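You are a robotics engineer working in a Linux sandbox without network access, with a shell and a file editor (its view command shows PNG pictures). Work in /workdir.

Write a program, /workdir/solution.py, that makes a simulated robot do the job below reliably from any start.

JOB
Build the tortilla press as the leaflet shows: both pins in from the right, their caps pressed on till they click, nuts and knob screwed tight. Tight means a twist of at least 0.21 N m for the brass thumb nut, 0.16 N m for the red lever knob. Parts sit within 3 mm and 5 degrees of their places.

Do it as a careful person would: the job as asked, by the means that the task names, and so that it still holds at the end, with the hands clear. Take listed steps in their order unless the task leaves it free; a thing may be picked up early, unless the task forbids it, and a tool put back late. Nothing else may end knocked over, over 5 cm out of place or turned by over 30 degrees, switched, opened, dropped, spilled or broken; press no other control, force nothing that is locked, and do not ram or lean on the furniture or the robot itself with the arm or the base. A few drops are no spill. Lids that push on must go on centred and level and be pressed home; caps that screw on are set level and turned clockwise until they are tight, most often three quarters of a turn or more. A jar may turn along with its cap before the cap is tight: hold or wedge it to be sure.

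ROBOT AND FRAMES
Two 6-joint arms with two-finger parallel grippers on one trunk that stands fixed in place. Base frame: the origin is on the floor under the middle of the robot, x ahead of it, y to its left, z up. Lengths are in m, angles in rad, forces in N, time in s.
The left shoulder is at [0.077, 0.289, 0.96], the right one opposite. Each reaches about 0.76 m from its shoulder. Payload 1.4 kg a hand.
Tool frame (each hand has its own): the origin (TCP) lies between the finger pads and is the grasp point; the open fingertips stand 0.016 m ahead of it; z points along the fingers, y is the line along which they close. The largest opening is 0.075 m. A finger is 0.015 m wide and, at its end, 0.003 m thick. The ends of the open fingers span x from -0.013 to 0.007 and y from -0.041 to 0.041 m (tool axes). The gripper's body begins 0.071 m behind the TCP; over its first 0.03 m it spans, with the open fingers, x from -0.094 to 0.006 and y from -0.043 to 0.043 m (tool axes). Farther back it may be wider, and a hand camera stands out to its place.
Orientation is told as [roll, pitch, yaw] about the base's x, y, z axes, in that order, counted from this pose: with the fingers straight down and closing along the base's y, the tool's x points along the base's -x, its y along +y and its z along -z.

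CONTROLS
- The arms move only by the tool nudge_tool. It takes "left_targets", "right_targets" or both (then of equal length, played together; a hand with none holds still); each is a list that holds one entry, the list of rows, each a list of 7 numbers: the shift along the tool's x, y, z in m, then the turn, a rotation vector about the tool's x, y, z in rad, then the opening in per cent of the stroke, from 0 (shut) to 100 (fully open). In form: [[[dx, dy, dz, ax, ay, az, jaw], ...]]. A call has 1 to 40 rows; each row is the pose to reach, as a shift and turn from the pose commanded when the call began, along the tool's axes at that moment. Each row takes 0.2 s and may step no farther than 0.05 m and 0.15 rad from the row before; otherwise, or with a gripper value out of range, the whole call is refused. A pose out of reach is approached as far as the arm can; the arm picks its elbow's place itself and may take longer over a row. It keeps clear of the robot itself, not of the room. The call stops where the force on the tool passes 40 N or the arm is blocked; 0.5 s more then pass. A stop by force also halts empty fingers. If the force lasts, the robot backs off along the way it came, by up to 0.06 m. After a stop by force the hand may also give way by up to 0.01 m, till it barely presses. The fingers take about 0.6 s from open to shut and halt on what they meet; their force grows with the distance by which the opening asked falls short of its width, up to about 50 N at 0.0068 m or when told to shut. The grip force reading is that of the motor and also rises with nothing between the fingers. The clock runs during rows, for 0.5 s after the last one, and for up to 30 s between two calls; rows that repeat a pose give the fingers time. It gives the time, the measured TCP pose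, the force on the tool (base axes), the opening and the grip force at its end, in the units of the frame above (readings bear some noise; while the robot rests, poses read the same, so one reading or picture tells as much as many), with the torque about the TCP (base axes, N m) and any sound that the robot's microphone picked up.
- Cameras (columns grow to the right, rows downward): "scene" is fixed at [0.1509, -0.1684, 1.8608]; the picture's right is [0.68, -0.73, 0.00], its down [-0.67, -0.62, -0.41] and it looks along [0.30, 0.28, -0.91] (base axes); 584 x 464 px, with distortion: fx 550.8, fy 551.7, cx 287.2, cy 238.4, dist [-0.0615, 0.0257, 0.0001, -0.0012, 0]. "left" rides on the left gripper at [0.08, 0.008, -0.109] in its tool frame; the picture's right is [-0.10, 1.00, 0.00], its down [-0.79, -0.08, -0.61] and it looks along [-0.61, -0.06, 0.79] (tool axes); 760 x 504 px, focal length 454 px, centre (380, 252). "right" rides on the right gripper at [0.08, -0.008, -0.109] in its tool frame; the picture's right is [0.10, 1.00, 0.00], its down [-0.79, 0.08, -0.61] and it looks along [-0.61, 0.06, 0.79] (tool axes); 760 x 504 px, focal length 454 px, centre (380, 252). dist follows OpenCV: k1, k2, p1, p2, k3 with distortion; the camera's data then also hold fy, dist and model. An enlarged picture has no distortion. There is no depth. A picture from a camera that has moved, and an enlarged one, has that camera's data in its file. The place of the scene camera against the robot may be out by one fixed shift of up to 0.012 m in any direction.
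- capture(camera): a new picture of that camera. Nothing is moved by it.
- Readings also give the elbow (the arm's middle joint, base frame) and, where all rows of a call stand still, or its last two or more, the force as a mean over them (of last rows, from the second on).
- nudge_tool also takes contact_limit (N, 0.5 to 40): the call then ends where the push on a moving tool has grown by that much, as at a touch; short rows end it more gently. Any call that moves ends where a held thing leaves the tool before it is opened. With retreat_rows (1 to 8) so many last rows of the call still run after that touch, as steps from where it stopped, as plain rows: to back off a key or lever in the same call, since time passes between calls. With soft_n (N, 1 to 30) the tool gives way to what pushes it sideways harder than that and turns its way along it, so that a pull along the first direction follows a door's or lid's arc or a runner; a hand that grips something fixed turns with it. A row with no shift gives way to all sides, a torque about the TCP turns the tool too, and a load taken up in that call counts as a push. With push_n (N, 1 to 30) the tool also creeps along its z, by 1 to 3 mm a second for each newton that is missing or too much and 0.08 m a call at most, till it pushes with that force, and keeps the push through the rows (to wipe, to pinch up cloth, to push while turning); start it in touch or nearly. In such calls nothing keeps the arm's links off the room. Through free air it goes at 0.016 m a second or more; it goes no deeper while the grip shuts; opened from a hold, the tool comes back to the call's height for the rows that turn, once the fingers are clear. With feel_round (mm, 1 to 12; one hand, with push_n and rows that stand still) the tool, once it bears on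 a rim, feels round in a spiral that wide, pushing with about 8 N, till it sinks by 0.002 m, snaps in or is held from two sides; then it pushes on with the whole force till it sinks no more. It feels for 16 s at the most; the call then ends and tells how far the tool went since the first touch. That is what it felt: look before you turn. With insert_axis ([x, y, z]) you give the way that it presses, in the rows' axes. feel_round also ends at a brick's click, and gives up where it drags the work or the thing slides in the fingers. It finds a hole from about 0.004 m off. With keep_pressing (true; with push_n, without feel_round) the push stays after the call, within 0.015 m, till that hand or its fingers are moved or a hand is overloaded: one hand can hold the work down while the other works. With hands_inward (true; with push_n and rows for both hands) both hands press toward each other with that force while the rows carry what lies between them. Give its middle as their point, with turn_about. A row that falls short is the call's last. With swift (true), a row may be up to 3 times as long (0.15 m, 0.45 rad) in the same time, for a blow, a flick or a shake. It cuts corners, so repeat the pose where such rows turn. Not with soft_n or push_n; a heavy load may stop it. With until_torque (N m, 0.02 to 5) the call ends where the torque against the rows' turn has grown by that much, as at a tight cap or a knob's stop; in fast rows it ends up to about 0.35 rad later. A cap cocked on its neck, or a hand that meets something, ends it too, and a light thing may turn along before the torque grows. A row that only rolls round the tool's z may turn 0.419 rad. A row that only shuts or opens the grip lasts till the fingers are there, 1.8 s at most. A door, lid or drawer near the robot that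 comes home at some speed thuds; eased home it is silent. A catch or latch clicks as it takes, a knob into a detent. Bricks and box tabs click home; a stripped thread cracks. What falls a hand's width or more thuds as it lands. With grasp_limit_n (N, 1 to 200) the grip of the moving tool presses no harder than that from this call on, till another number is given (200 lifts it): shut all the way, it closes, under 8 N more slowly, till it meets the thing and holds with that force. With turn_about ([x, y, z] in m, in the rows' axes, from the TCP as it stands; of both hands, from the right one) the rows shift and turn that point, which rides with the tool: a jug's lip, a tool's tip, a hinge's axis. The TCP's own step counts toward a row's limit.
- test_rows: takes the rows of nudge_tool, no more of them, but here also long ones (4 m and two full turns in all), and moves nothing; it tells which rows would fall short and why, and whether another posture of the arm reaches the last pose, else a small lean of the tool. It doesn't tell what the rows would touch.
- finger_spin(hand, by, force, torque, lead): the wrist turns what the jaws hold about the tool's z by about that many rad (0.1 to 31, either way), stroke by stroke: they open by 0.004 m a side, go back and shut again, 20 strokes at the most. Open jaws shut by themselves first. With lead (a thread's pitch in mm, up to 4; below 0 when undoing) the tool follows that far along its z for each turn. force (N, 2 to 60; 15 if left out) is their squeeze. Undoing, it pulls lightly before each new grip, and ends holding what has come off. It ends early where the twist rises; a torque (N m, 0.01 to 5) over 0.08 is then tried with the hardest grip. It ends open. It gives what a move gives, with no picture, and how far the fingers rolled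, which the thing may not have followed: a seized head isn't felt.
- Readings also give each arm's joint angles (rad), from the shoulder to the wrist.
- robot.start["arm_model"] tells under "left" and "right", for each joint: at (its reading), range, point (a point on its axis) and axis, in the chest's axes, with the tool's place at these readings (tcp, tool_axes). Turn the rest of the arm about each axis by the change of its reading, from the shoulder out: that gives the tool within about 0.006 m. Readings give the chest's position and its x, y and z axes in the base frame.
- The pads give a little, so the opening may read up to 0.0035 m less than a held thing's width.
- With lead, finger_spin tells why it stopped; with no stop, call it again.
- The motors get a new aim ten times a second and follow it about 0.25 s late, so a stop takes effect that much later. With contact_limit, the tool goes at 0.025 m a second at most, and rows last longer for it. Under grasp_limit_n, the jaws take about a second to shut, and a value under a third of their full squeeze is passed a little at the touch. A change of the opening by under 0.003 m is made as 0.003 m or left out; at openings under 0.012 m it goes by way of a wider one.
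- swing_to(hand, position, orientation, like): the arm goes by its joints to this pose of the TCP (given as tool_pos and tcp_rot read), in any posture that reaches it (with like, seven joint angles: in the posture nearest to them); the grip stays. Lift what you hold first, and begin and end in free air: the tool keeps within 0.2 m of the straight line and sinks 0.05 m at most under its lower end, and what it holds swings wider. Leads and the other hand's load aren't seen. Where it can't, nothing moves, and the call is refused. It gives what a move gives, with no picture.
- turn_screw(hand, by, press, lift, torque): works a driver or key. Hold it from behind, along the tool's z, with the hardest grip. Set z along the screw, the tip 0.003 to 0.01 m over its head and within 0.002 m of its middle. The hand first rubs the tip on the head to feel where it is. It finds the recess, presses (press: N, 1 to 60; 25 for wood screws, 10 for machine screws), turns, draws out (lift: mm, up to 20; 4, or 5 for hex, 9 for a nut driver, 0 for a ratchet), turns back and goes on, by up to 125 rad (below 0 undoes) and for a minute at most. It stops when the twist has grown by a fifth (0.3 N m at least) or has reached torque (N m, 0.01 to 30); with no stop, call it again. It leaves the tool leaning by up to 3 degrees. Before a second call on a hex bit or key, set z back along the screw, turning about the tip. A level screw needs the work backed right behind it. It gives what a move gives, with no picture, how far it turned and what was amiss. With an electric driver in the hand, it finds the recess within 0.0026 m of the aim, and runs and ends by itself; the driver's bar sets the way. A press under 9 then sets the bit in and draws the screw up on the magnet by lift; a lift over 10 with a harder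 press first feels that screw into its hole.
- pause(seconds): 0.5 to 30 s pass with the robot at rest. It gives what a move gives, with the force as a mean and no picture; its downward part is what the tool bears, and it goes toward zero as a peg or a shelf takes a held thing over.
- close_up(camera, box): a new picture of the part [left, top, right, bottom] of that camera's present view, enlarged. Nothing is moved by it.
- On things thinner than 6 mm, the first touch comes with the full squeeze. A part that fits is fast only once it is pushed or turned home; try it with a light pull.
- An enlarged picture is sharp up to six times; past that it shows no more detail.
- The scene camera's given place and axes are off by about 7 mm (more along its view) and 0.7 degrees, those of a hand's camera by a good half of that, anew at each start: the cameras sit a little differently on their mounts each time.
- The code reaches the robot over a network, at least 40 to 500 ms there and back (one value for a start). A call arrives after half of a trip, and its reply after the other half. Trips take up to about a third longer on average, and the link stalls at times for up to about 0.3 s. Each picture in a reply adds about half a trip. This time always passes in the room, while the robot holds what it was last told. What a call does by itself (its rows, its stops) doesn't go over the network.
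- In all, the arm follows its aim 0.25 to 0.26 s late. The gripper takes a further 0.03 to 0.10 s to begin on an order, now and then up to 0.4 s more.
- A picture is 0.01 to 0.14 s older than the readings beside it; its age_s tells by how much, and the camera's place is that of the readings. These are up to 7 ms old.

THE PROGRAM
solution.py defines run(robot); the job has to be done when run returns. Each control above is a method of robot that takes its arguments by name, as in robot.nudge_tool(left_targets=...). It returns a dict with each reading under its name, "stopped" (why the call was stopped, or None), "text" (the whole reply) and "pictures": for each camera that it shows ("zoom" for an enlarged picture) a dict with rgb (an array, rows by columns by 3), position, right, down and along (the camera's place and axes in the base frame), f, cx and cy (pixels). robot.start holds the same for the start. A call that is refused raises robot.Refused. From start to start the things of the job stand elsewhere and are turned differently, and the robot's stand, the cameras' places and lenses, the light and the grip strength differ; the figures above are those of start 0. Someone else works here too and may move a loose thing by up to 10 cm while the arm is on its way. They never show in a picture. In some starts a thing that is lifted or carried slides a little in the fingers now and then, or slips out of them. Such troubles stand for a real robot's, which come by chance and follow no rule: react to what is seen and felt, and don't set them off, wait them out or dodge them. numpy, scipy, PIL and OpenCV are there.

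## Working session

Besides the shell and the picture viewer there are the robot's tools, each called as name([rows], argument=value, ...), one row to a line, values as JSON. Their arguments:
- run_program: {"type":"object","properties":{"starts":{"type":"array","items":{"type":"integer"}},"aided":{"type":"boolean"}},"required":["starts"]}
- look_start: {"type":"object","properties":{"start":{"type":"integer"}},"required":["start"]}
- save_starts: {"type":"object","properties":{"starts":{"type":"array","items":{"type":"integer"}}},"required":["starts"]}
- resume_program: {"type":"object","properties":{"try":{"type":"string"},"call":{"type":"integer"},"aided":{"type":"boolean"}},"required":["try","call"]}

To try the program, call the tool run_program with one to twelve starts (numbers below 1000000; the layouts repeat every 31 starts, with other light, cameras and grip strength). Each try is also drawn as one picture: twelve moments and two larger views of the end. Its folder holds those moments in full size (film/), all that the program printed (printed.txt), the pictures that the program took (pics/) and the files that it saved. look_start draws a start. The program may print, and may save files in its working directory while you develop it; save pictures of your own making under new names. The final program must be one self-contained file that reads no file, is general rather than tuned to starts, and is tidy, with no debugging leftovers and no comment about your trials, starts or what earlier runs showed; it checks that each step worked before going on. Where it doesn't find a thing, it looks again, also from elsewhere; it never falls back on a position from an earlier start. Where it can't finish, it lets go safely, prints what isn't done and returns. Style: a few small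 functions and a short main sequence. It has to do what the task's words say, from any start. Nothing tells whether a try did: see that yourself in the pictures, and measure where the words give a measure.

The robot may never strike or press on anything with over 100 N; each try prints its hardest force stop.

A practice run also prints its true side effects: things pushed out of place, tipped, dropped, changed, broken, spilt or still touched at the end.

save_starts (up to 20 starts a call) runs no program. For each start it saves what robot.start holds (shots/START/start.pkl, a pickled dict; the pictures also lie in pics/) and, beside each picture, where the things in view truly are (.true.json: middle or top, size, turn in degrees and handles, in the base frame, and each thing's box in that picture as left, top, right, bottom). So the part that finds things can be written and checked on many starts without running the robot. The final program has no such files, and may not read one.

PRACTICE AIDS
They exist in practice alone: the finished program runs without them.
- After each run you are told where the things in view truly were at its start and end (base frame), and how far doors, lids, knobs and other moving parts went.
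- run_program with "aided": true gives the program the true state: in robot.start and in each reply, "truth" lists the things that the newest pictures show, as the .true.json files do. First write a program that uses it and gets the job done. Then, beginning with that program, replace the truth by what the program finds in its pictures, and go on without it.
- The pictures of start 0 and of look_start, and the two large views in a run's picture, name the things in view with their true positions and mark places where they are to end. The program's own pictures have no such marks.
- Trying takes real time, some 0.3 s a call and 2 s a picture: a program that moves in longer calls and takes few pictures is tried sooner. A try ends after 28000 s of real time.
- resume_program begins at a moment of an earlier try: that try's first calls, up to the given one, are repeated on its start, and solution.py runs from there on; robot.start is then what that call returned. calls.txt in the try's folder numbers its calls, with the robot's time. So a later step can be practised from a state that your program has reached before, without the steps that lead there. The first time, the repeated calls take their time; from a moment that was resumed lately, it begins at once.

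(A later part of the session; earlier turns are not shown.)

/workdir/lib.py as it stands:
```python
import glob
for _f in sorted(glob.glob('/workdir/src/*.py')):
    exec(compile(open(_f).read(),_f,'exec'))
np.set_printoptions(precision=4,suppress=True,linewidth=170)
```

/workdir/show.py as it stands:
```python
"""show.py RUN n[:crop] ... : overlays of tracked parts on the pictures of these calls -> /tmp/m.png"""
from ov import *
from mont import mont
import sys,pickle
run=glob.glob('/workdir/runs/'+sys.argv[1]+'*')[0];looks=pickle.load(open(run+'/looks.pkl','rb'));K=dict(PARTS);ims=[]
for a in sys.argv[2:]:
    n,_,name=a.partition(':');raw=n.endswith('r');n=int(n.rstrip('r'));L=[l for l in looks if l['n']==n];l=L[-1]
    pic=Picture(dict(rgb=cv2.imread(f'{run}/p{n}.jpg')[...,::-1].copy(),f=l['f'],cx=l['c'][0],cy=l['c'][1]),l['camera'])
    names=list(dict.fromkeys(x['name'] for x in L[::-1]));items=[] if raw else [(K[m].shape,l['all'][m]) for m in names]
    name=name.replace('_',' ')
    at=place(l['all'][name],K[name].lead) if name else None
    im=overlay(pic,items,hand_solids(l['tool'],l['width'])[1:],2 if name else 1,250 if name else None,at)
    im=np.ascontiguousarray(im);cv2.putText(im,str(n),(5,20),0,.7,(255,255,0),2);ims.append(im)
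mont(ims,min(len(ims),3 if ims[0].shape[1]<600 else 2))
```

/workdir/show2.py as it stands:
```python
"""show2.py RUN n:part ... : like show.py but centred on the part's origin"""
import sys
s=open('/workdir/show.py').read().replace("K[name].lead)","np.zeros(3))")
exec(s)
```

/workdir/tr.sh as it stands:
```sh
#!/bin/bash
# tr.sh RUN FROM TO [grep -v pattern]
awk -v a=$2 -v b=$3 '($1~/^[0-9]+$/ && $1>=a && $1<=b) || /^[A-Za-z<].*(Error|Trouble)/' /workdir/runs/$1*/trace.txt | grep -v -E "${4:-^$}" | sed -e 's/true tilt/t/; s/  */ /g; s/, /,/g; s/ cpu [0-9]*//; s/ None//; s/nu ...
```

View /tmp/m.png

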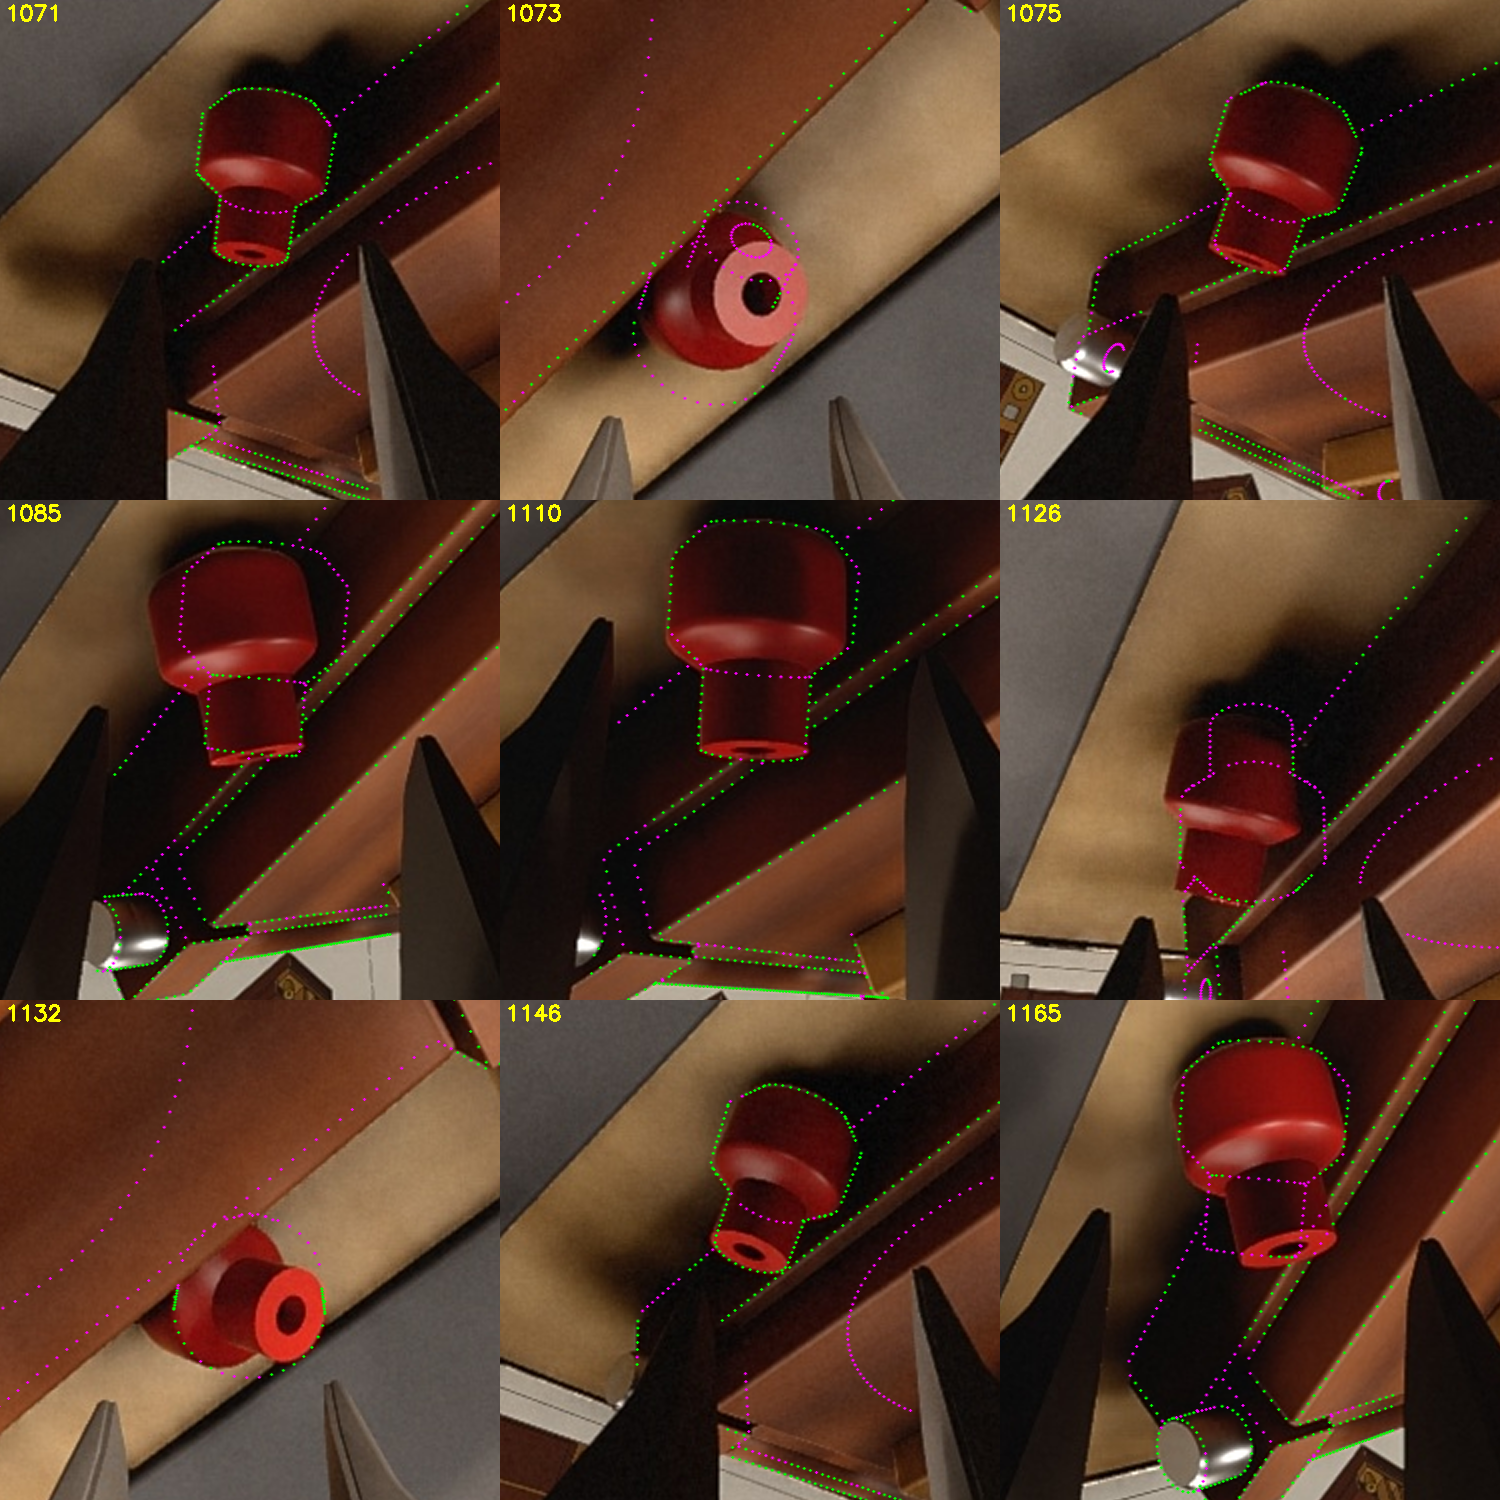

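```bash
cd /workdir && W=150 ./tr.sh 034_start29 1301 1400 'see . (base|plate|long|short|block|fork|lever|first|second)|> park|nudge|settled|> recheck|< recheck False|checkpoint|way_round|TROUBLE|locate|plan_fetch|make_room' | head -60; echo ======;  W=150 ./tr.sh 034_start28 1380 1500 'see . (base|plate|long|short|block|fork|lever|first|second)|> park|nudge|settled|> recheck|< recheck False|checkpoint|way_round|TROUBLE|locate|plan_fetch|make_room' | head -120
```

```text
1301 3620.6 NOT l knob n143 sh0.45 m0.21 [ 0.5 0.2 -1.8] [-0.0 0.2 -0.0] 
1303 3630.2 NOT l knob n101 sh0.63 m0.30 [-0.2 0.3 0.2] [ 0.0 -0.2 -0.0] 
1305 3640.0 NOT l knob n116 sh0.46 m0.26 [ 0.9 -1.7 -0.9] [-0.5 -0.7 0.0] 
1307 3648.9 see l knob n107 sh0.64 m0.37 [-0.0 -0.6 0.3] [ 0.0 -0.2 -0.0] 
1309 3658.6 NOT l knob n137 sh0.52 m0.23 [-0.1 -0.0 1.1] [0.0 0.2 0.0] 
1309 3658.6 < inspect False
1309 3658.6 > hunt knob
1311 3664.4 > search [] [knob]
1311 3664.4 < search True
1311 3664.4 > inspect knob
1313 3671.4 < recheck True
1313 3671.4 see l knob n90 sh0.69 m0.63 [-0.5 -0.0 0.1] [-0.0 0.8 -0.0] 
1315 3678.5 < recheck True
1315 3678.5 see l knob n60 sh0.73 m0.61 [-1.4 -3.9 -4.6] [-7.0 -0.5 -0.0] 
1317 3688.7 < recheck True
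1317 3688.7 see l knob n82 sh0.76 m0.67 [-2.6 0.1 -0.7] [0.5 6.3 0.0] 
1319 3696.5 see l knob n119 sh0.78 m0.69 [-3.3 -0.2 -0.1] [-0.1 0.6 0.0] 
1319 3696.5 < inspect True
1319 3696.5 > screw_on seat of knob
1319 3696.5 > place_part seat of knob
1319 3696.5 > fetch knob
1319 3696.5 > inspect knob
1321 3703.4 see l knob n137 sh0.74 m0.67 [0.0 0.1 0.0] [ 0.2 -0.1 0.0] 
1323 3710.6 see l knob n122 sh0.79 m0.71 [-0.0 0.2 -0.7] [-0.0 0.0 0.0] 
1323 3710.6 < inspect True
1323 3710.6 > pick_up knob station(right)
1323 3710.6 > take_hold right knob
1327 3733.6 see r knob n133 sh0.75 m0.70 [-0.9 -0.2 0.4] [ 0.2 -0.1 -0.0] 
1330 3736.6 see r knob n132 sh0.75 m0.64 [-0.2 0.0 0.1] [ 0.0 -0.0 -0.0] 
1334 3742.8 > put_down station(right)
1334 3742.8 > carry station(right)
1335 3742.8 see r knob n72 sh0.74 m0.54 [-0.1 0.1 1.2] [ 0.2 -0.1 -0.0] 
1336 3752.0 < carry
1337 3752.0 see r knob n72 sh0.68 m0.63 [-0.1 -0.5 -0.2] [-0.2 0.2 0.0] 
1341 3758.0 > let_go right
1344 3762.4 > inspect knob
1346 3766.1 see r knob n135 sh0.71 m0.67 [ 3.7 1.9 -1.2] [ 0.5 -0.3 -0.0] 
1348 3775.0 see r knob n106 sh0.70 m0.52 [ 0.5 0.1 -0.7] [-0.0 0.2 -0.0] 
1348 3775.0 < inspect True
1348 3775.0 > pick_up knob station(right)
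1348 3775.0 > take_hold right knob
1350 3785.9 see r knob n129 sh0.72 m0.70 [-0.8 -0.2 -0.4] [-0.5 0.0 -0.0] 
1353 3788.9 see r knob n133 sh0.70 m0.66 [ 0.2 1.0 -0.3] [ 0.3 -0.0 0.0] 
1358 3796.0 < fetch station(right)
1358 3796.0 > carry station(right)
1359 3796.0 see r knob n102 sh0.72 m0.69 [-0.0 -0.1 0.3] [ 0.2 0.1 -0.0] 
1361 3807.2 < carry
1361 3807.2 > peck right seat of knob
1361 3807.2 > align right seat of knob 2
1362 3807.2 see r knob n101 sh0.72 m0.64 [ 0.4 -1.0 0.2] [-0.7 -0.4 -0.0] 
1362 3807.2 > watch right seat of knob
1364 3813.0 see l knob n66 sh0.72 m0.69 [ 0.2 -0.5 -0.1] [-0.3 0.0 0.0] 
1364 3813.0 < watch [base,plate,lever,knob] offset [ 4.3 -1.7 30.9] turn [-1.0 -0.1 0.6]
1366 3815.8 > watch right seat of knob
1368 3821.4 see l knob n36 sh0.71 m0.58 [1.1 0.0 0.1] [-0.0 0.0 0.0] 
1368 3821.4 < watch offset [ 0.2 0.1 13.7] turn [-0.1 -0.0 0.1]
1371 3825.2 < align offset [ 0.3 -0.4 14.3] turn [-0.2 -0.1 0.2]
1373 3827.5 > drive right seat of knob
1379 3834.1 < drive True offset [0.7 0.5 0.7] turn [-0.0 -0.3 0.3]
1380 3834.1 see r knob n88 sh0.72 m0.63 [-0.0 0.2 -0.0] [0.3 0.1 0.0] 
======
1383 3978.6 < fetch station(left)
1383 3978.6 > carry station(left)
1384 3978.6 see l knob n73 sh0.74 m0.64 [ 0.2 -0.0 0.5] [-0.8 1.0 0.0] 
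1385 3982.4 PRINT knob: the left arm was stopped 
1385 3982.4 > free_hands seat of knob
1385 3982.4 > inspect base
1386 3984.0 . swing l w0.0 g39.1 F[-0.2,0.6,-0.9] T[0.02,0.01,-0.01] 
1391 4002.2 < inspect True
1391 4002.2 > hunt knob
1393 4009.9 > search [] [knob]
1393 4009.9 < search True
1393 4009.9 > inspect knob
1395 4015.0 < recheck True
1395 4015.0 see l knob n40 sh0.80 m0.81 [1.6 0.1 1.1] [-0.3 -4.2 0.0] 
1397 4025.7 < recheck True
1397 4025.7 see l knob n80 sh0.71 m0.71 [-4.1 1.1 0.3] [ 1.7 6.6 -0.0] 
1399 4035.4 < recheck True
1399 4035.4 see l knob n48 sh0.75 m0.77 [ 1.5 -1.0 -1.7] [-1.6 -2.0 0.0] 
1401 4044.1 NOT l knob n91 sh0.49 m0.30 [-2.1 0.2 -0.5] [1.3 2.5 0.0] 
1403 4052.9 see l knob n59 sh0.71 m0.68 [-2.2 -3.2 5.3] [-1.6 -0.6 0.0] 
1403 4052.9 < inspect True
1403 4052.9 > screw_on seat of knob
1403 4052.9 > place_part seat of knob
1403 4052.9 > fetch knob
1403 4052.9 > inspect knob
1405 4060.6 < recheck True
1405 4060.6 see l knob n96 sh0.70 m0.64 [-1.1 0.6 0.2] [1.3 2.4 0.0] 
1407 4068.7 NOT l knob n133 sh0.41 m0.32 [ 6.3 -1.4 -1.9] [-0.8 -0.6 -0.0] 
1409 4078.3 < recheck True
1409 4078.3 see l knob n94 sh0.71 m0.68 [-4.5 1.3 1.0] [ 1.4 5.1 -0.0] 
1411 4087.3 NOT l knob n118 sh0.43 m0.26 [-0.9 -1.3 0.4] [ 1.4 1.9 -0.0] 
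1413 4096.2 see l knob n90 sh0.52 m0.55 [-4.6 1.9 1.0] [ 2.2 2.4 -0.0] 
1413 4096.2 < inspect True
1413 4096.2 > pick_up knob station(left)
1413 4096.2 > take_hold left knob
1415 4107.5 NOT l knob n119 sh0.41 m0.22 [-0.5 1.7 -0.0] [ 0.3 1.2 -0.0] 
1415 4107.5 PRINT knob: the knob is not where it was 
1415 4107.5 > free_hands seat of knob
1415 4107.5 > let_go left lever
1418 4112.5 < free_hands offset [175.1 -45.3 -76.0] turn [ 46.6 122.0 -27.6]
1418 4112.5 > inspect base
1422 4126.5 < inspect True
1422 4126.5 > inspect knob
1424 4131.9 see l knob n137 sh0.51 m0.55 [ 1.1 -2.8 -0.3] [-6.0 1.1 0.0] 
1426 4141.5 see l knob n122 sh0.59 m0.56 [-9.9 3.4 14.5] [ 0.7 -0.2 0.0] 
1426 4141.5 < inspect True
1426 4141.5 > screw_on seat of knob
1426 4141.5 > place_part seat of knob
1426 4141.5 > fetch knob
1426 4141.5 > inspect knob
1428 4149.1 NOT l knob n137 sh0.44 m0.18 [ 2.0 -0.1 -5.1] [-0.8 0.5 0.0] 
1430 4157.1 see l knob n128 sh0.55 m0.43 [ 0.6 -0.8 -2.7] [0.0 0.0 0.0] 
1432 4165.3 NOT l knob n126 sh0.53 m0.28 [ 1.8 -0.4 -3.1] [-0.1 -0.1 -0.0] 
1434 4174.4 see l knob n128 sh0.56 m0.50 [ 1.2 1.2 -2.0] [ 0.1 0.5 -0.0] 
1434 4174.4 < inspect True
1434 4174.4 > pick_up knob station(left)
1434 4174.4 > take_hold left knob
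1436 4181.0 NOT l knob n123 sh0.53 m0.31 [ 1.3 0.9 -2.4] [-0.2 0.4 0.0] 
1436 4181.0 PRINT knob: the knob is not where it was 
1436 4181.0 > free_hands seat of knob
1436 4181.0 > let_go left lever
1439 4186.0 < free_hands offset [-178.5 -75.8 -75.1] turn [-161.7 0.7 76.8]
1439 4186.0 > inspect base
1443 4200.8 < inspect True
1443 4200.8 > inspect knob
1445 4209.6 NOT l knob n138 sh0.42 m0.21 [ 1.2 -0.5 -4.2] [ 0.1 0.2 -0.0] 
1447 4216.1 NOT l knob n129 sh0.48 m0.30 [ 2.2 1.3 -2.2] [ 0.3 0.4 -0.0] 
1449 4224.6 NOT l knob n130 sh0.46 m0.23 [ 1.0 1.5 -1.9] [-0.1 -0.1 -0.0] 
1451 4233.4 see l knob n128 sh0.54 m0.39 [ 0.7 1.0 -2.9] [-0.1 0.1 -0.0] 
1453 4243.2 < recheck True
1453 4243.2 see l knob n46 sh0.63 m0.65 [-0.4 -1.7 -0.9] [-2.7 0.3 0.0] 
1455 4253.6 < recheck True
1455 4253.6 see l knob n72 sh0.61 m0.61 [-0.0 0.1 0.2] [ 0.4 -0.2 0.0] 
1457 4262.4 < recheck True
1457 4262.4 see l knob n59 sh0.72 m0.71 [ 0.8 0.3 -1.0] [ 0.9 -1.0 0.0] 
1459 4271.2 < recheck True
1459 4271.2 see l knob n66 sh0.64 m0.72 [ 0.0 0.0 -0.1] [0.1 0.1 0.0] 
1461 4281.3 < recheck True
1461 4281.3 see l knob n59 sh0.67 m0.66 [ 1.9 -4.3 -1.2] [-7.1 -3.0 -0.0] 
1461 4281.3 < inspect False
1461 4281.3 > hunt knob
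1463 4287.3 > search [] [knob]
1463 4287.3 < search True
1463 4287.3 > inspect knob
1465 4293.4 NOT l knob n93 sh0.65 m0.43 [ 3.2 -4.6 -5.7] [-2.4 -4.2 -0.0] 
1467 4304.7 < recheck True
1467 4304.7 see l knob n66 sh0.62 m0.71 [-0.2 -1.7 0.3] [-3.3 0.5 0.0] 
1469 4314.9 < recheck True
1469 4314.9 see l knob n61 sh0.71 m0.58 [-0.1 -0.0 -0.2] [-0.1 0.1 0.0] 
1471 4325.7 < recheck True
1471 4325.7 see l knob n129 sh0.77 m0.72 [ 0.0 -0.0 -0.0] [0.0 0.1 0.0] 
1473 4335.3 see l knob n143 sh0.77 m0.69 [ 0.6 -0.4 -0.5] [ 0.3 0.3 -0.0] 
1473 4335.3 < inspect True
1473 4335.3 > screw_on seat of knob
1473 4335.3 > place_part seat of knob
1473 4335.3 > fetch knob
1473 4335.3 > inspect knob
1475 4340.3 see l knob n140 sh0.75 m0.74 [-0.2 0.0 0.0] [-0.2 -0.4 -0.0] 
1477 4349.6 see l knob n131 sh0.77 m0.73 [-0.1 0.7 0.6] [-0.2 -0.1 0.0] 
1477 4349.6 < inspect True
1477 4349.6 > pick_up knob station(left)
1477 4349.6 > take_hold left knob
1479 4357.0 see l knob n126 sh0.77 m0.70 [ 1.6 -0.4 -0.2] [ 0.2 0.4 -0.0] 
1482 4359.9 see l knob n120 sh0.77 m0.65 [-0.8 0.5 1.1] [ 0.0 0.0 -0.0] 
1486 4366.2 > put_down station(left)
1486 4366.2 > carry station(left)
1487 4366.2 see l knob n107 sh0.74 m0.65 [ 0.4 -0.1 -0.8] [0.2 0.1 0.0] 
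1489 4382.1 < carry
1490 4382.1 see l knob n101 sh0.76 m0.73 [-1.4 0.3 0.3] [0.8 3.4 0.0] 
1493 4386.4 > let_go left
1496 4390.9 > inspect knob
1499 4403.2 . swing r w34.7 g0.1 F[0.1,-0.4,0.3] T[-0.02,0.0,-0.02] 
```

```bash
cd /workdir && python show2.py 034_start28 1395:knob 1397:knob 1401:knob 1415:knob 1471:knob 1473:knob; cp /tmp/m.png /tmp/m1.png; W=170 ./tr.sh 034_start28 395 600 'see . (base|plate|long|short|block|fork|lever|first cap|second cap)|> park|nudge|settled|> recheck|< recheck False|checkpoint|way_round|locate' | head -130
```

```text
 396 928.4 < place_part offset [ 0.4 -0.7 2.5] turn [ 0.5 -0.2 -0.2]
 396 928.4 > verify seat of block
 396 928.4 > inspect block
 401 946.5 < inspect True
 401 946.5 < verify offset [ 0.2 -0.6 0.5] turn [-0.0 -0.1 0.1]
 401 946.5 < do_step offset [ 0.2 -0.6 0.5] turn [-0.0 -0.1 0.1]
 401 946.5 > do_step seat of fork
 401 946.5 > place_part seat of fork
 401 946.5 > fetch fork
 401 946.5 > inspect fork
 405 960.9 < inspect True
 405 960.9 > make_room fork [,,]
 405 960.9 > plan_fetch fork [station(left),station(right)]
 405 960.9 < plan_fetch [[[station(left),station(left)],]]
 405 960.9 < make_room [[[station(left),station(left)],]]
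 405 960.9 > pick_up fork station(left)
 405 960.9 > take_hold left fork
 416 977.4 < fetch station(left)
 416 977.4 > carry station(left)
 418 984.0 < carry
 418 984.0 > peck left seat of fork
 418 984.0 > align left seat of fork 2
 419 984.0 > watch left seat of fork
 421 994.7 < watch [base,plate,fork] offset [-0.2 -2.6 47.6] turn [-0.2 -1.0 -0.2]
 423 997.5 > watch left seat of fork
 425 1005.9 < watch [base,plate,fork] offset [-0.0 -0.8 40.4] turn [-0.2 -0.1 0.0]
 429 1010.9 < align offset [ 0.5 0.1 40.7] turn [-0.2 -0.2 -0.1]
 431 1013.1 > drive left seat of fork
 440 1023.4 < drive True offset [-0.4 -0.4 -0.5] turn [ 0.1 -0.2 -0.3]
 441 1023.4 < peck offset [-0.3 0.2 -0.2] turn [ 0.1 -0.0 -0.1]
 441 1023.4 > let_go left base
 444 1029.4 < place_part offset [-0.2 0.2 -0.1] turn [ 0.1 -0.0 -0.1]
 444 1029.4 > verify seat of fork
 444 1029.4 > inspect fork
 449 1047.0 < inspect True
 449 1047.0 < verify offset [-0.5 0.4 0.2] turn [0.1 0.0 0.0]
 449 1047.0 < do_step offset [-0.5 0.4 0.2] turn [0.1 0.0 0.0]
 449 1047.0 > do_step seat of first nut
 449 1047.0 > screw_on seat of first nut
 449 1047.0 > place_part seat of first nut
 449 1047.0 > fetch first nut
 449 1047.0 > inspect first nut
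 453 1066.2 < recheck True
 453 1066.2 see r first nut n85 sh0.78 m0.80 [0.0 0.0 0.0] [ 0.0 -0.0 -0.0] 
 456 1078.3 see r first nut n91 sh0.78 m0.72 [ 0.4 -0.6 -1.7] [-0.7 1.4 0.0] 
 456 1078.3 < inspect True
 456 1078.3 > make_room first nut [,,]
 456 1078.3 > plan_fetch first nut [station(left),station(right)]
 456 1078.3 < plan_fetch []
 456 1078.3 > plan_fetch first nut [station(left),station(right)] lever short pin knob second cap second nut
 456 1078.3 < plan_fetch [[[station(left),station(left)],]]
 456 1078.3 > fetch second nut
 456 1078.3 > inspect second nut
 458 1115.6 see r second nut n74 sh0.79 m0.72 [-4.9 -5.1 2.5] [ 0.8 -1.5 0.0] 
 460 1125.1 see r second nut n100 sh0.78 m0.71 [1.3 1.3 1.0] [ 1.1 -0.1 0.0] 
 460 1125.1 < inspect True
 460 1125.1 > plan_fetch second nut
 460 1125.1 < plan_fetch []
 460 1125.1 < fetch TROUBLE the second nut could not be brought to another place
 460 1125.1 < make_room TROUBLE the second nut could not be brought to another place
 460 1125.1 < fetch TROUBLE the second nut could not be brought to another place
 460 1125.1 < place_part TROUBLE the second nut could not be brought to another place
 460 1125.1 < screw_on TROUBLE the second nut could not be brought to another place
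 460 1125.1 PRINT first nut: the second nut could not be brought to another place 
 460 1125.1 > free_hands seat of first nut
 460 1125.1 < free_hands offset [237.0 221.7 -34.9] turn [ -0.4 -0.2 -95.5]
 460 1125.1 > inspect base
 465 1154.5 < inspect True
 465 1154.5 > inspect first nut
 468 1169.6 see r first nut n101 sh0.77 m0.68 [0.0 0.1 0.0] [ 0.0 -0.1 -0.0] 
 470 1178.9 see r first nut n85 sh0.78 m0.73 [0.0 1.0 0.5] [ 0.2 0.0 -0.0] 
 470 1178.9 < inspect True
 470 1178.9 > screw_on seat of first nut
 470 1178.9 > place_part seat of first nut
 470 1178.9 > fetch first nut
 470 1178.9 > inspect first nut
 472 1187.0 see r first nut n91 sh0.79 m0.63 [-0.5 -0.6 0.1] [-0.1 -0.0 0.0] 
 474 1196.1 see r first nut n93 sh0.79 m0.73 [ 0.1 -0.1 -0.1] [0.2 0.1 0.0] 
 474 1196.1 < inspect True
 474 1196.1 > make_room first nut [,,]
 474 1196.1 > plan_fetch first nut [station(left),station(right)]
 474 1196.1 < plan_fetch []
 474 1196.1 > plan_fetch first nut [station(left),station(right)] lever short pin knob second cap second nut
 474 1196.1 < plan_fetch [[[station(left),station(left)],]]
 474 1196.1 > fetch second nut
 474 1196.1 > inspect second nut
 476 1230.9 see r second nut n83 sh0.79 m0.73 [ 0.9 -0.6 0.1] [-0.6 -0.3 -0.0] 
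 478 1240.6 see r second nut n106 sh0.77 m0.71 [-0.3 0.1 0.3] [0.3 0.2 0.0] 
 478 1240.6 < inspect True
 478 1240.6 > plan_fetch second nut
 478 1240.6 < plan_fetch []
 478 1240.6 < fetch TROUBLE the second nut could not be brought to another place
 478 1240.6 < make_room TROUBLE the second nut could not be brought to another place
 478 1240.6 < fetch TROUBLE the second nut could not be brought to another place
 478 1240.6 < place_part TROUBLE the second nut could not be brought to another place
 478 1240.6 < screw_on TROUBLE the second nut could not be brought to another place
 478 1240.6 PRINT first nut: the second nut could not be brought to another place 
 478 1240.6 > free_hands seat of first nut
 478 1240.6 < free_hands offset [-271.8 177.5 -34.6] turn [-0.3 -0.1 0.0]
 478 1240.6 > inspect base
 483 1272.2 < inspect True
 483 1272.2 > inspect first nut
 486 1288.2 see r first nut n66 sh0.77 m0.76 [ 0.1 2.5 -1.0] [6.6 0.4 0.0] 
 488 1296.4 see r first nut n108 sh0.76 m0.70 [-0.4 -2.4 0.3] [-5.7 0.1 -0.0] 
 488 1296.4 < inspect True
 488 1296.4 > screw_on seat of first nut
 488 1296.4 > place_part seat of first nut
 488 1296.4 > fetch first nut
 488 1296.4 > inspect first nut
 490 1303.0 see r first nut n50 sh0.72 m0.71 [-1.4 -1.3 -2.7] [-3.5 1.9 0.0] 
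 492 1312.8 < recheck True
 492 1312.8 see r first nut n43 sh0.71 m0.69 [0.1 0.2 0.2] [ 0.7 -0.2 0.0] 
 494 1322.7 < recheck True
 494 1322.7 see r first nut n71 sh0.78 m0.75 [-0.1 0.0 0.0] [ 0.1 0.3 -0.0] 
 496 1332.2 see r first nut n100 sh0.79 m0.78 [0.9 0.6 0.1] [ 0.5 -0.3 0.0] 
 496 1332.2 < inspect True
 496 1332.2 > make_room first nut [,,]
 496 1332.2 > plan_fetch first nut [station(left),station(right)]
 496 1332.2 < plan_fetch []
 496 1332.2 > plan_fetch first nut [station(left),station(right)] lever short pin knob second cap second nut
 496 1332.2 < plan_fetch [[[station(left),station(left)],]]
 496 1332.2 > fetch knob
 496 1332.2 > inspect knob
 498 1367.0 < recheck True
 498 1367.0 see r knob n107 sh0.75 m0.65 [-7.2 -9.5 4.6] [-19.3 13.1 0.0] 
 500 1375.7 see r knob n140 sh0.74 m0.67 [-1.5 -1.7 -1.4] [-5.7 4.1 0.0] 
 500 1375.7 < inspect True
 500 1375.7 > plan_fetch knob
 500 1375.7 < plan_fetch [[[station(left),station(left)],]]
 500 1375.7 > pick_up knob station(left)
```

View /tmp/m1.png

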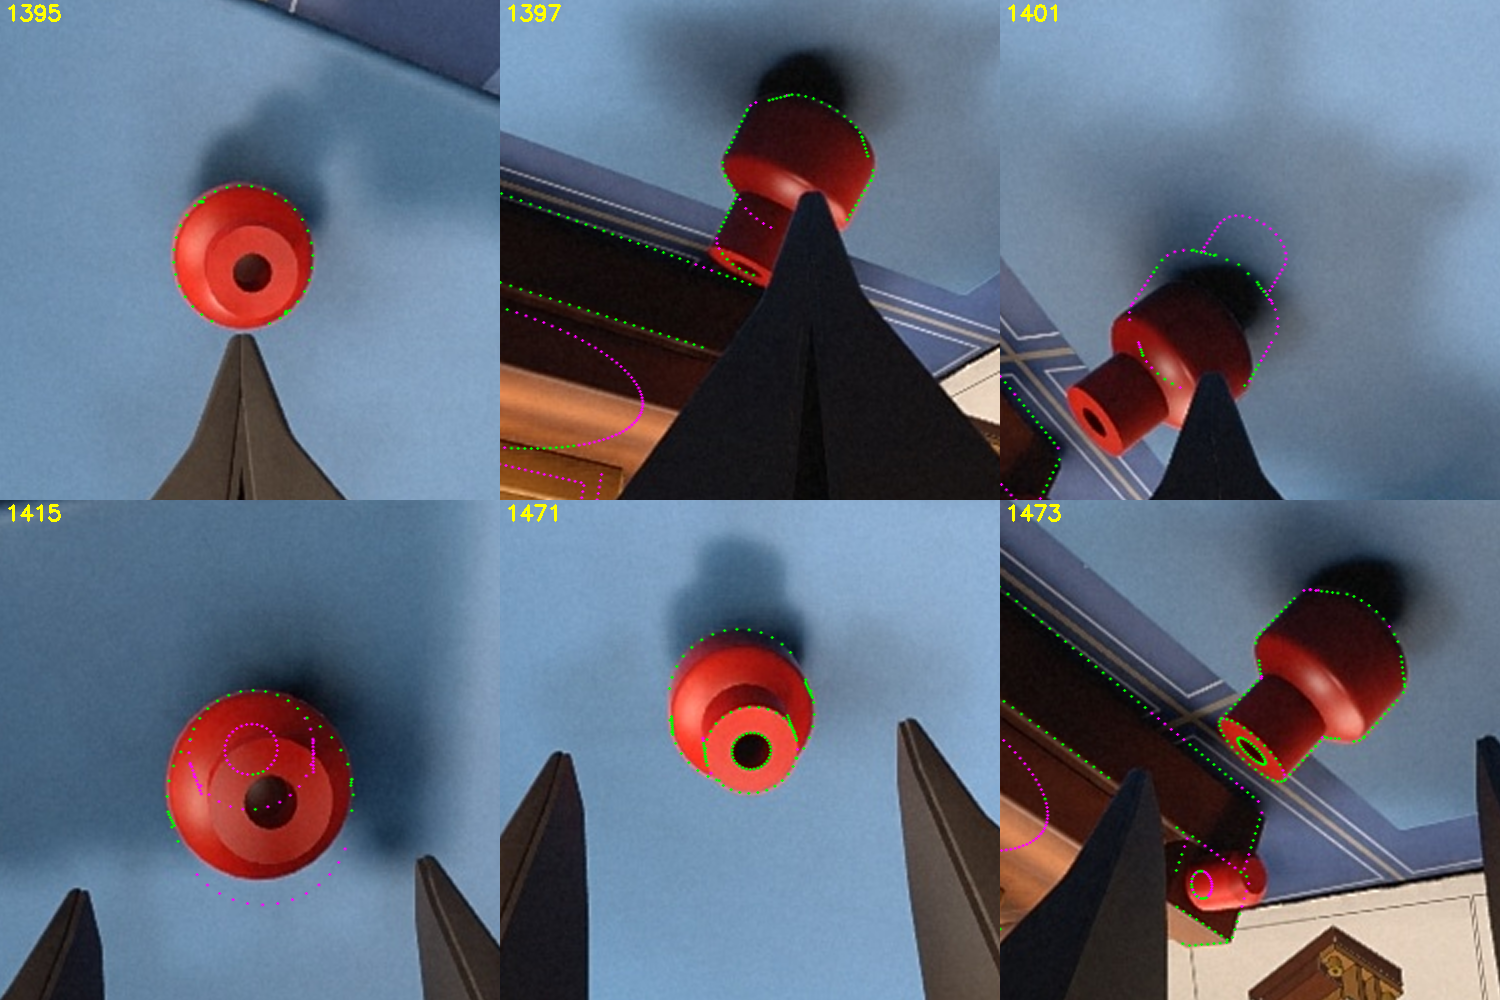

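```bash
cd /workdir && W=170 ./tr.sh 034_start28 500 700 'see . (base|plate|long|short|block|fork|lever|first cap|second cap|knob)|> park|nudge|settled|> recheck|< recheck False|checkpoint|way_round|locate|inspect|TROUBLE|free_hands|watch' | head -90; cat cp.py; ls runs/034_start28/*.pkl;  python show2.py 034_start28 453:first_nut 456:first_nut 460:second_nut 492:first_nut 494:first_nut 496:first_nut
```

```text
 500 1375.7 > plan_fetch knob
 500 1375.7 < plan_fetch [[[station(left),station(left)],]]
 500 1375.7 > pick_up knob station(left)
 500 1375.7 > take_hold left knob
 509 1401.0 < fetch station(left)
 509 1401.0 > put_down station(left)
 509 1401.0 > carry station(left)
 511 1408.6 < carry
 516 1414.2 > let_go left
 519 1419.5 > fetch second nut
 522 1432.2 see r second nut n67 sh0.79 m0.75 [ 0.5 -0.5 -0.3] [-0.2 0.0 0.0] 
 524 1440.4 see r second nut n99 sh0.79 m0.76 [-0.7 0.1 0.1] [ 0.0 0.1 -0.0] 
 524 1440.4 > plan_fetch second nut
 524 1440.4 < plan_fetch []
 524 1440.4 PRINT first nut: the second nut could not be brought to another place 
 532 1482.0 see r first nut n70 sh0.79 m0.75 [-0.2 0.5 -0.4] [ 0.2 -0.1 -0.0] 
 534 1490.1 see r first nut n110 sh0.77 m0.75 [-0.1 0.1 -0.3] [0.0 0.1 0.0] 
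 534 1490.1 > screw_on seat of first nut
 534 1490.1 > place_part seat of first nut
 534 1490.1 > fetch first nut
 536 1496.1 see r first nut n103 sh0.78 m0.72 [ 0.1 -0.1 0.1] [ 0.0 -0.1 -0.0] 
 538 1506.1 see r first nut n106 sh0.78 m0.72 [-0.5 0.5 -0.2] [0.2 0.1 0.0] 
 538 1506.1 > make_room first nut [,,]
 538 1506.1 > plan_fetch first nut [station(left),station(right)]
 538 1506.1 < plan_fetch []
 538 1506.1 > plan_fetch first nut [station(left),station(right)] knob
 538 1506.1 < plan_fetch []
 538 1506.1 > plan_fetch first nut [station(left),station(right)] lever short pin knob second cap second nut
 538 1506.1 < plan_fetch [[[station(left),station(left)],]]
 538 1506.1 > fetch second nut
 540 1540.2 see r second nut n72 sh0.78 m0.79 [-0.0 -0.1 0.0] [-0.3 0.0 -0.0] 
 542 1551.2 see r second nut n109 sh0.77 m0.74 [-0.7 -0.6 -0.0] [-1.8 1.4 0.0] 
 542 1551.2 > plan_fetch second nut
 542 1551.2 < plan_fetch []
 542 1551.2 PRINT first nut: the second nut could not be brought to another place 
 550 1595.9 see r first nut n90 sh0.78 m0.72 [ 0.5 0.8 -0.1] [ 0.0 -0.1 0.0] 
 552 1606.4 < recheck True
 552 1606.4 see r first nut n52 sh0.71 m0.74 [-0.4 -0.2 -2.0] [-0.5 -0.0 -0.0] 
 554 1617.0 see r first nut n39 sh0.73 m0.50 [ 0.2 -0.8 2.8] [ 0.4 1.9 -0.0] 
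 554 1617.0 > screw_on seat of first nut
 554 1617.0 > place_part seat of first nut
 554 1617.0 > fetch first nut
 556 1622.9 < recheck True
 556 1622.9 see r first nut n75 sh0.80 m0.80 [ 1.0 0.2 -1.1] [ 0.8 -2.5 0.0] 
 558 1631.9 see r first nut n57 sh0.79 m0.70 [1.1 0.9 0.7] [ 1.2 -3.4 -0.0] 
 558 1631.9 > make_room first nut [,,]
 558 1631.9 > plan_fetch first nut [station(left),station(right)]
 558 1631.9 < plan_fetch []
 558 1631.9 > plan_fetch first nut [station(left),station(right)] knob
 558 1631.9 < plan_fetch []
 558 1631.9 > plan_fetch first nut [station(left),station(right)] lever short pin knob second cap second nut
 558 1631.9 < plan_fetch [[[station(left),station(left)],]]
 558 1631.9 > fetch second nut
 560 1668.7 see r second nut n89 sh0.78 m0.73 [ 0.3 -0.3 0.2] [-0.4 -0.1 -0.0] 
 562 1679.6 see r second nut n86 sh0.80 m0.79 [-0.1 -0.6 0.3] [-0.0 0.1 0.0] 
 562 1679.6 > plan_fetch second nut
 562 1679.6 < plan_fetch []
 562 1679.6 PRINT first nut: the second nut could not be brought to another place 
 570 1724.7 see r first nut n66 sh0.78 m0.67 [ 0.6 -0.4 0.1] [-0.1 -1.7 0.0] 
 572 1734.7 see r first nut n97 sh0.79 m0.75 [0.1 0.2 0.3] [ 0.1 -0.0 0.0] 
 572 1734.7 > screw_on seat of first nut
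 572 1734.7 > place_part seat of first nut
 572 1734.7 > fetch first nut
 574 1742.2 see r first nut n99 sh0.79 m0.74 [ 0.4 -0.6 0.2] [-0.2 -0.2 -0.0] 
 576 1752.5 see r first nut n76 sh0.79 m0.81 [ 0.1 -0.2 -0.1] [-0.6 -0.3 -0.0] 
 576 1752.5 > make_room first nut [,,]
 576 1752.5 > plan_fetch first nut [station(left),station(right)]
 576 1752.5 < plan_fetch [[[station(left),station(left)],]]
 576 1752.5 < make_room [[[station(left),station(left)],]]
 576 1752.5 > pick_up first nut station(left)
 576 1752.5 > take_hold left first nut
 580 1775.1 see l first nut n91 sh0.77 m0.72 [1.6 1.4 0.6] [ 3.4 -0.1 -0.0] 
 582 1777.0 see l first nut n97 sh0.77 m0.64 [ 0.0 0.6 -0.3] [ 0.6 0.0 -0.0] 
 587 1784.2 < fetch station(left)
 587 1784.2 > carry station(left)
 588 1784.2 see l first nut n80 sh0.78 m0.61 [0.1 1.1 0.0] [ 0.3 0.1 -0.0] 
 590 1796.2 < carry
 590 1796.2 > peck left seat of first nut
 590 1796.2 > align left seat of first nut 2
 591 1796.2 see l first nut n80 sh0.78 m0.59 [-0.0 0.3 -0.0] [ 0.1 0.1 -0.0] 
 593 1806.2 see r first nut n36 sh0.79 m0.71 [ 0.0 0.5 -0.1] [ 0.5 -0.0 0.0] 
 600 1822.4 see r first nut n59 sh0.76 m0.69 [-0.2 0.1 0.1] [0.1 0.0 0.0] 
 601 1824.1 < align offset [-0.1 0.2 23.2] turn [0.0 0.4 0.0]
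 603 1826.4 > drive left seat of first nut
 608 1832.1 < drive True offset [0.5 0.3 0.3] turn [ 0.1 -0.0 0.3]
 609 1832.1 see l first nut n80 sh0.77 m0.59 [ 0.0 -0.1 -0.0] [-0.2 0.0 -0.0] 
 609 1832.1 < peck offset [0.8 0.5 0.4] turn [0.0 0.0 0.4]
 609 1832.1 > let_go left base
 612 1837.1 < place_part offset [0.7 0.4 0.9] turn [0.0 0.1 0.5]
 612 1837.1 > regrasp seat of first nut [left,right]
from lib import *
import pickle,sys
CONFIG={}
_src=open('/workdir/dev.py').read()
exec(_src[:_src.index('def short')])
def load_cp(run,n):
    return Loader(open(glob.glob(f'/workdir/runs/{run}*')[0]+f'/cp_{n}.pkl','rb')).load()[1]
np.set_printoptions(precision=3,suppress=True,linewidth=170,floatmode='maxprec')
runs/034_start28/calls.pkl
runs/034_start28/cp_1060.pkl
runs/034_start28/cp_1171.pkl
runs/034_start28/cp_1226.pkl
runs/034_start28/cp_1340.pkl
runs/034_start28/cp_1385.pkl
runs/034_start28/cp_1415.pkl
runs/034_start28/cp_1436.pkl
runs/034_start28/cp_1727.pkl
runs/034_start28/cp_187.pkl
runs/034_start28/cp_20.pkl
runs/034_start28/cp_206.pkl
runs/034_start28/cp_315.pkl
runs/034_start28/cp_401.pkl
runs/034_start28/cp_449.pkl
runs/034_start28/cp_460.pkl
runs/034_start28/cp_478.pkl
runs/034_start28/cp_524.pkl
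runs/034_start28/cp_542.pkl
runs/034_start28/cp_562.pkl
runs/034_start28/cp_62.pkl
runs/034_start28/cp_796.pkl
runs/034_start28/looks.pkl
```

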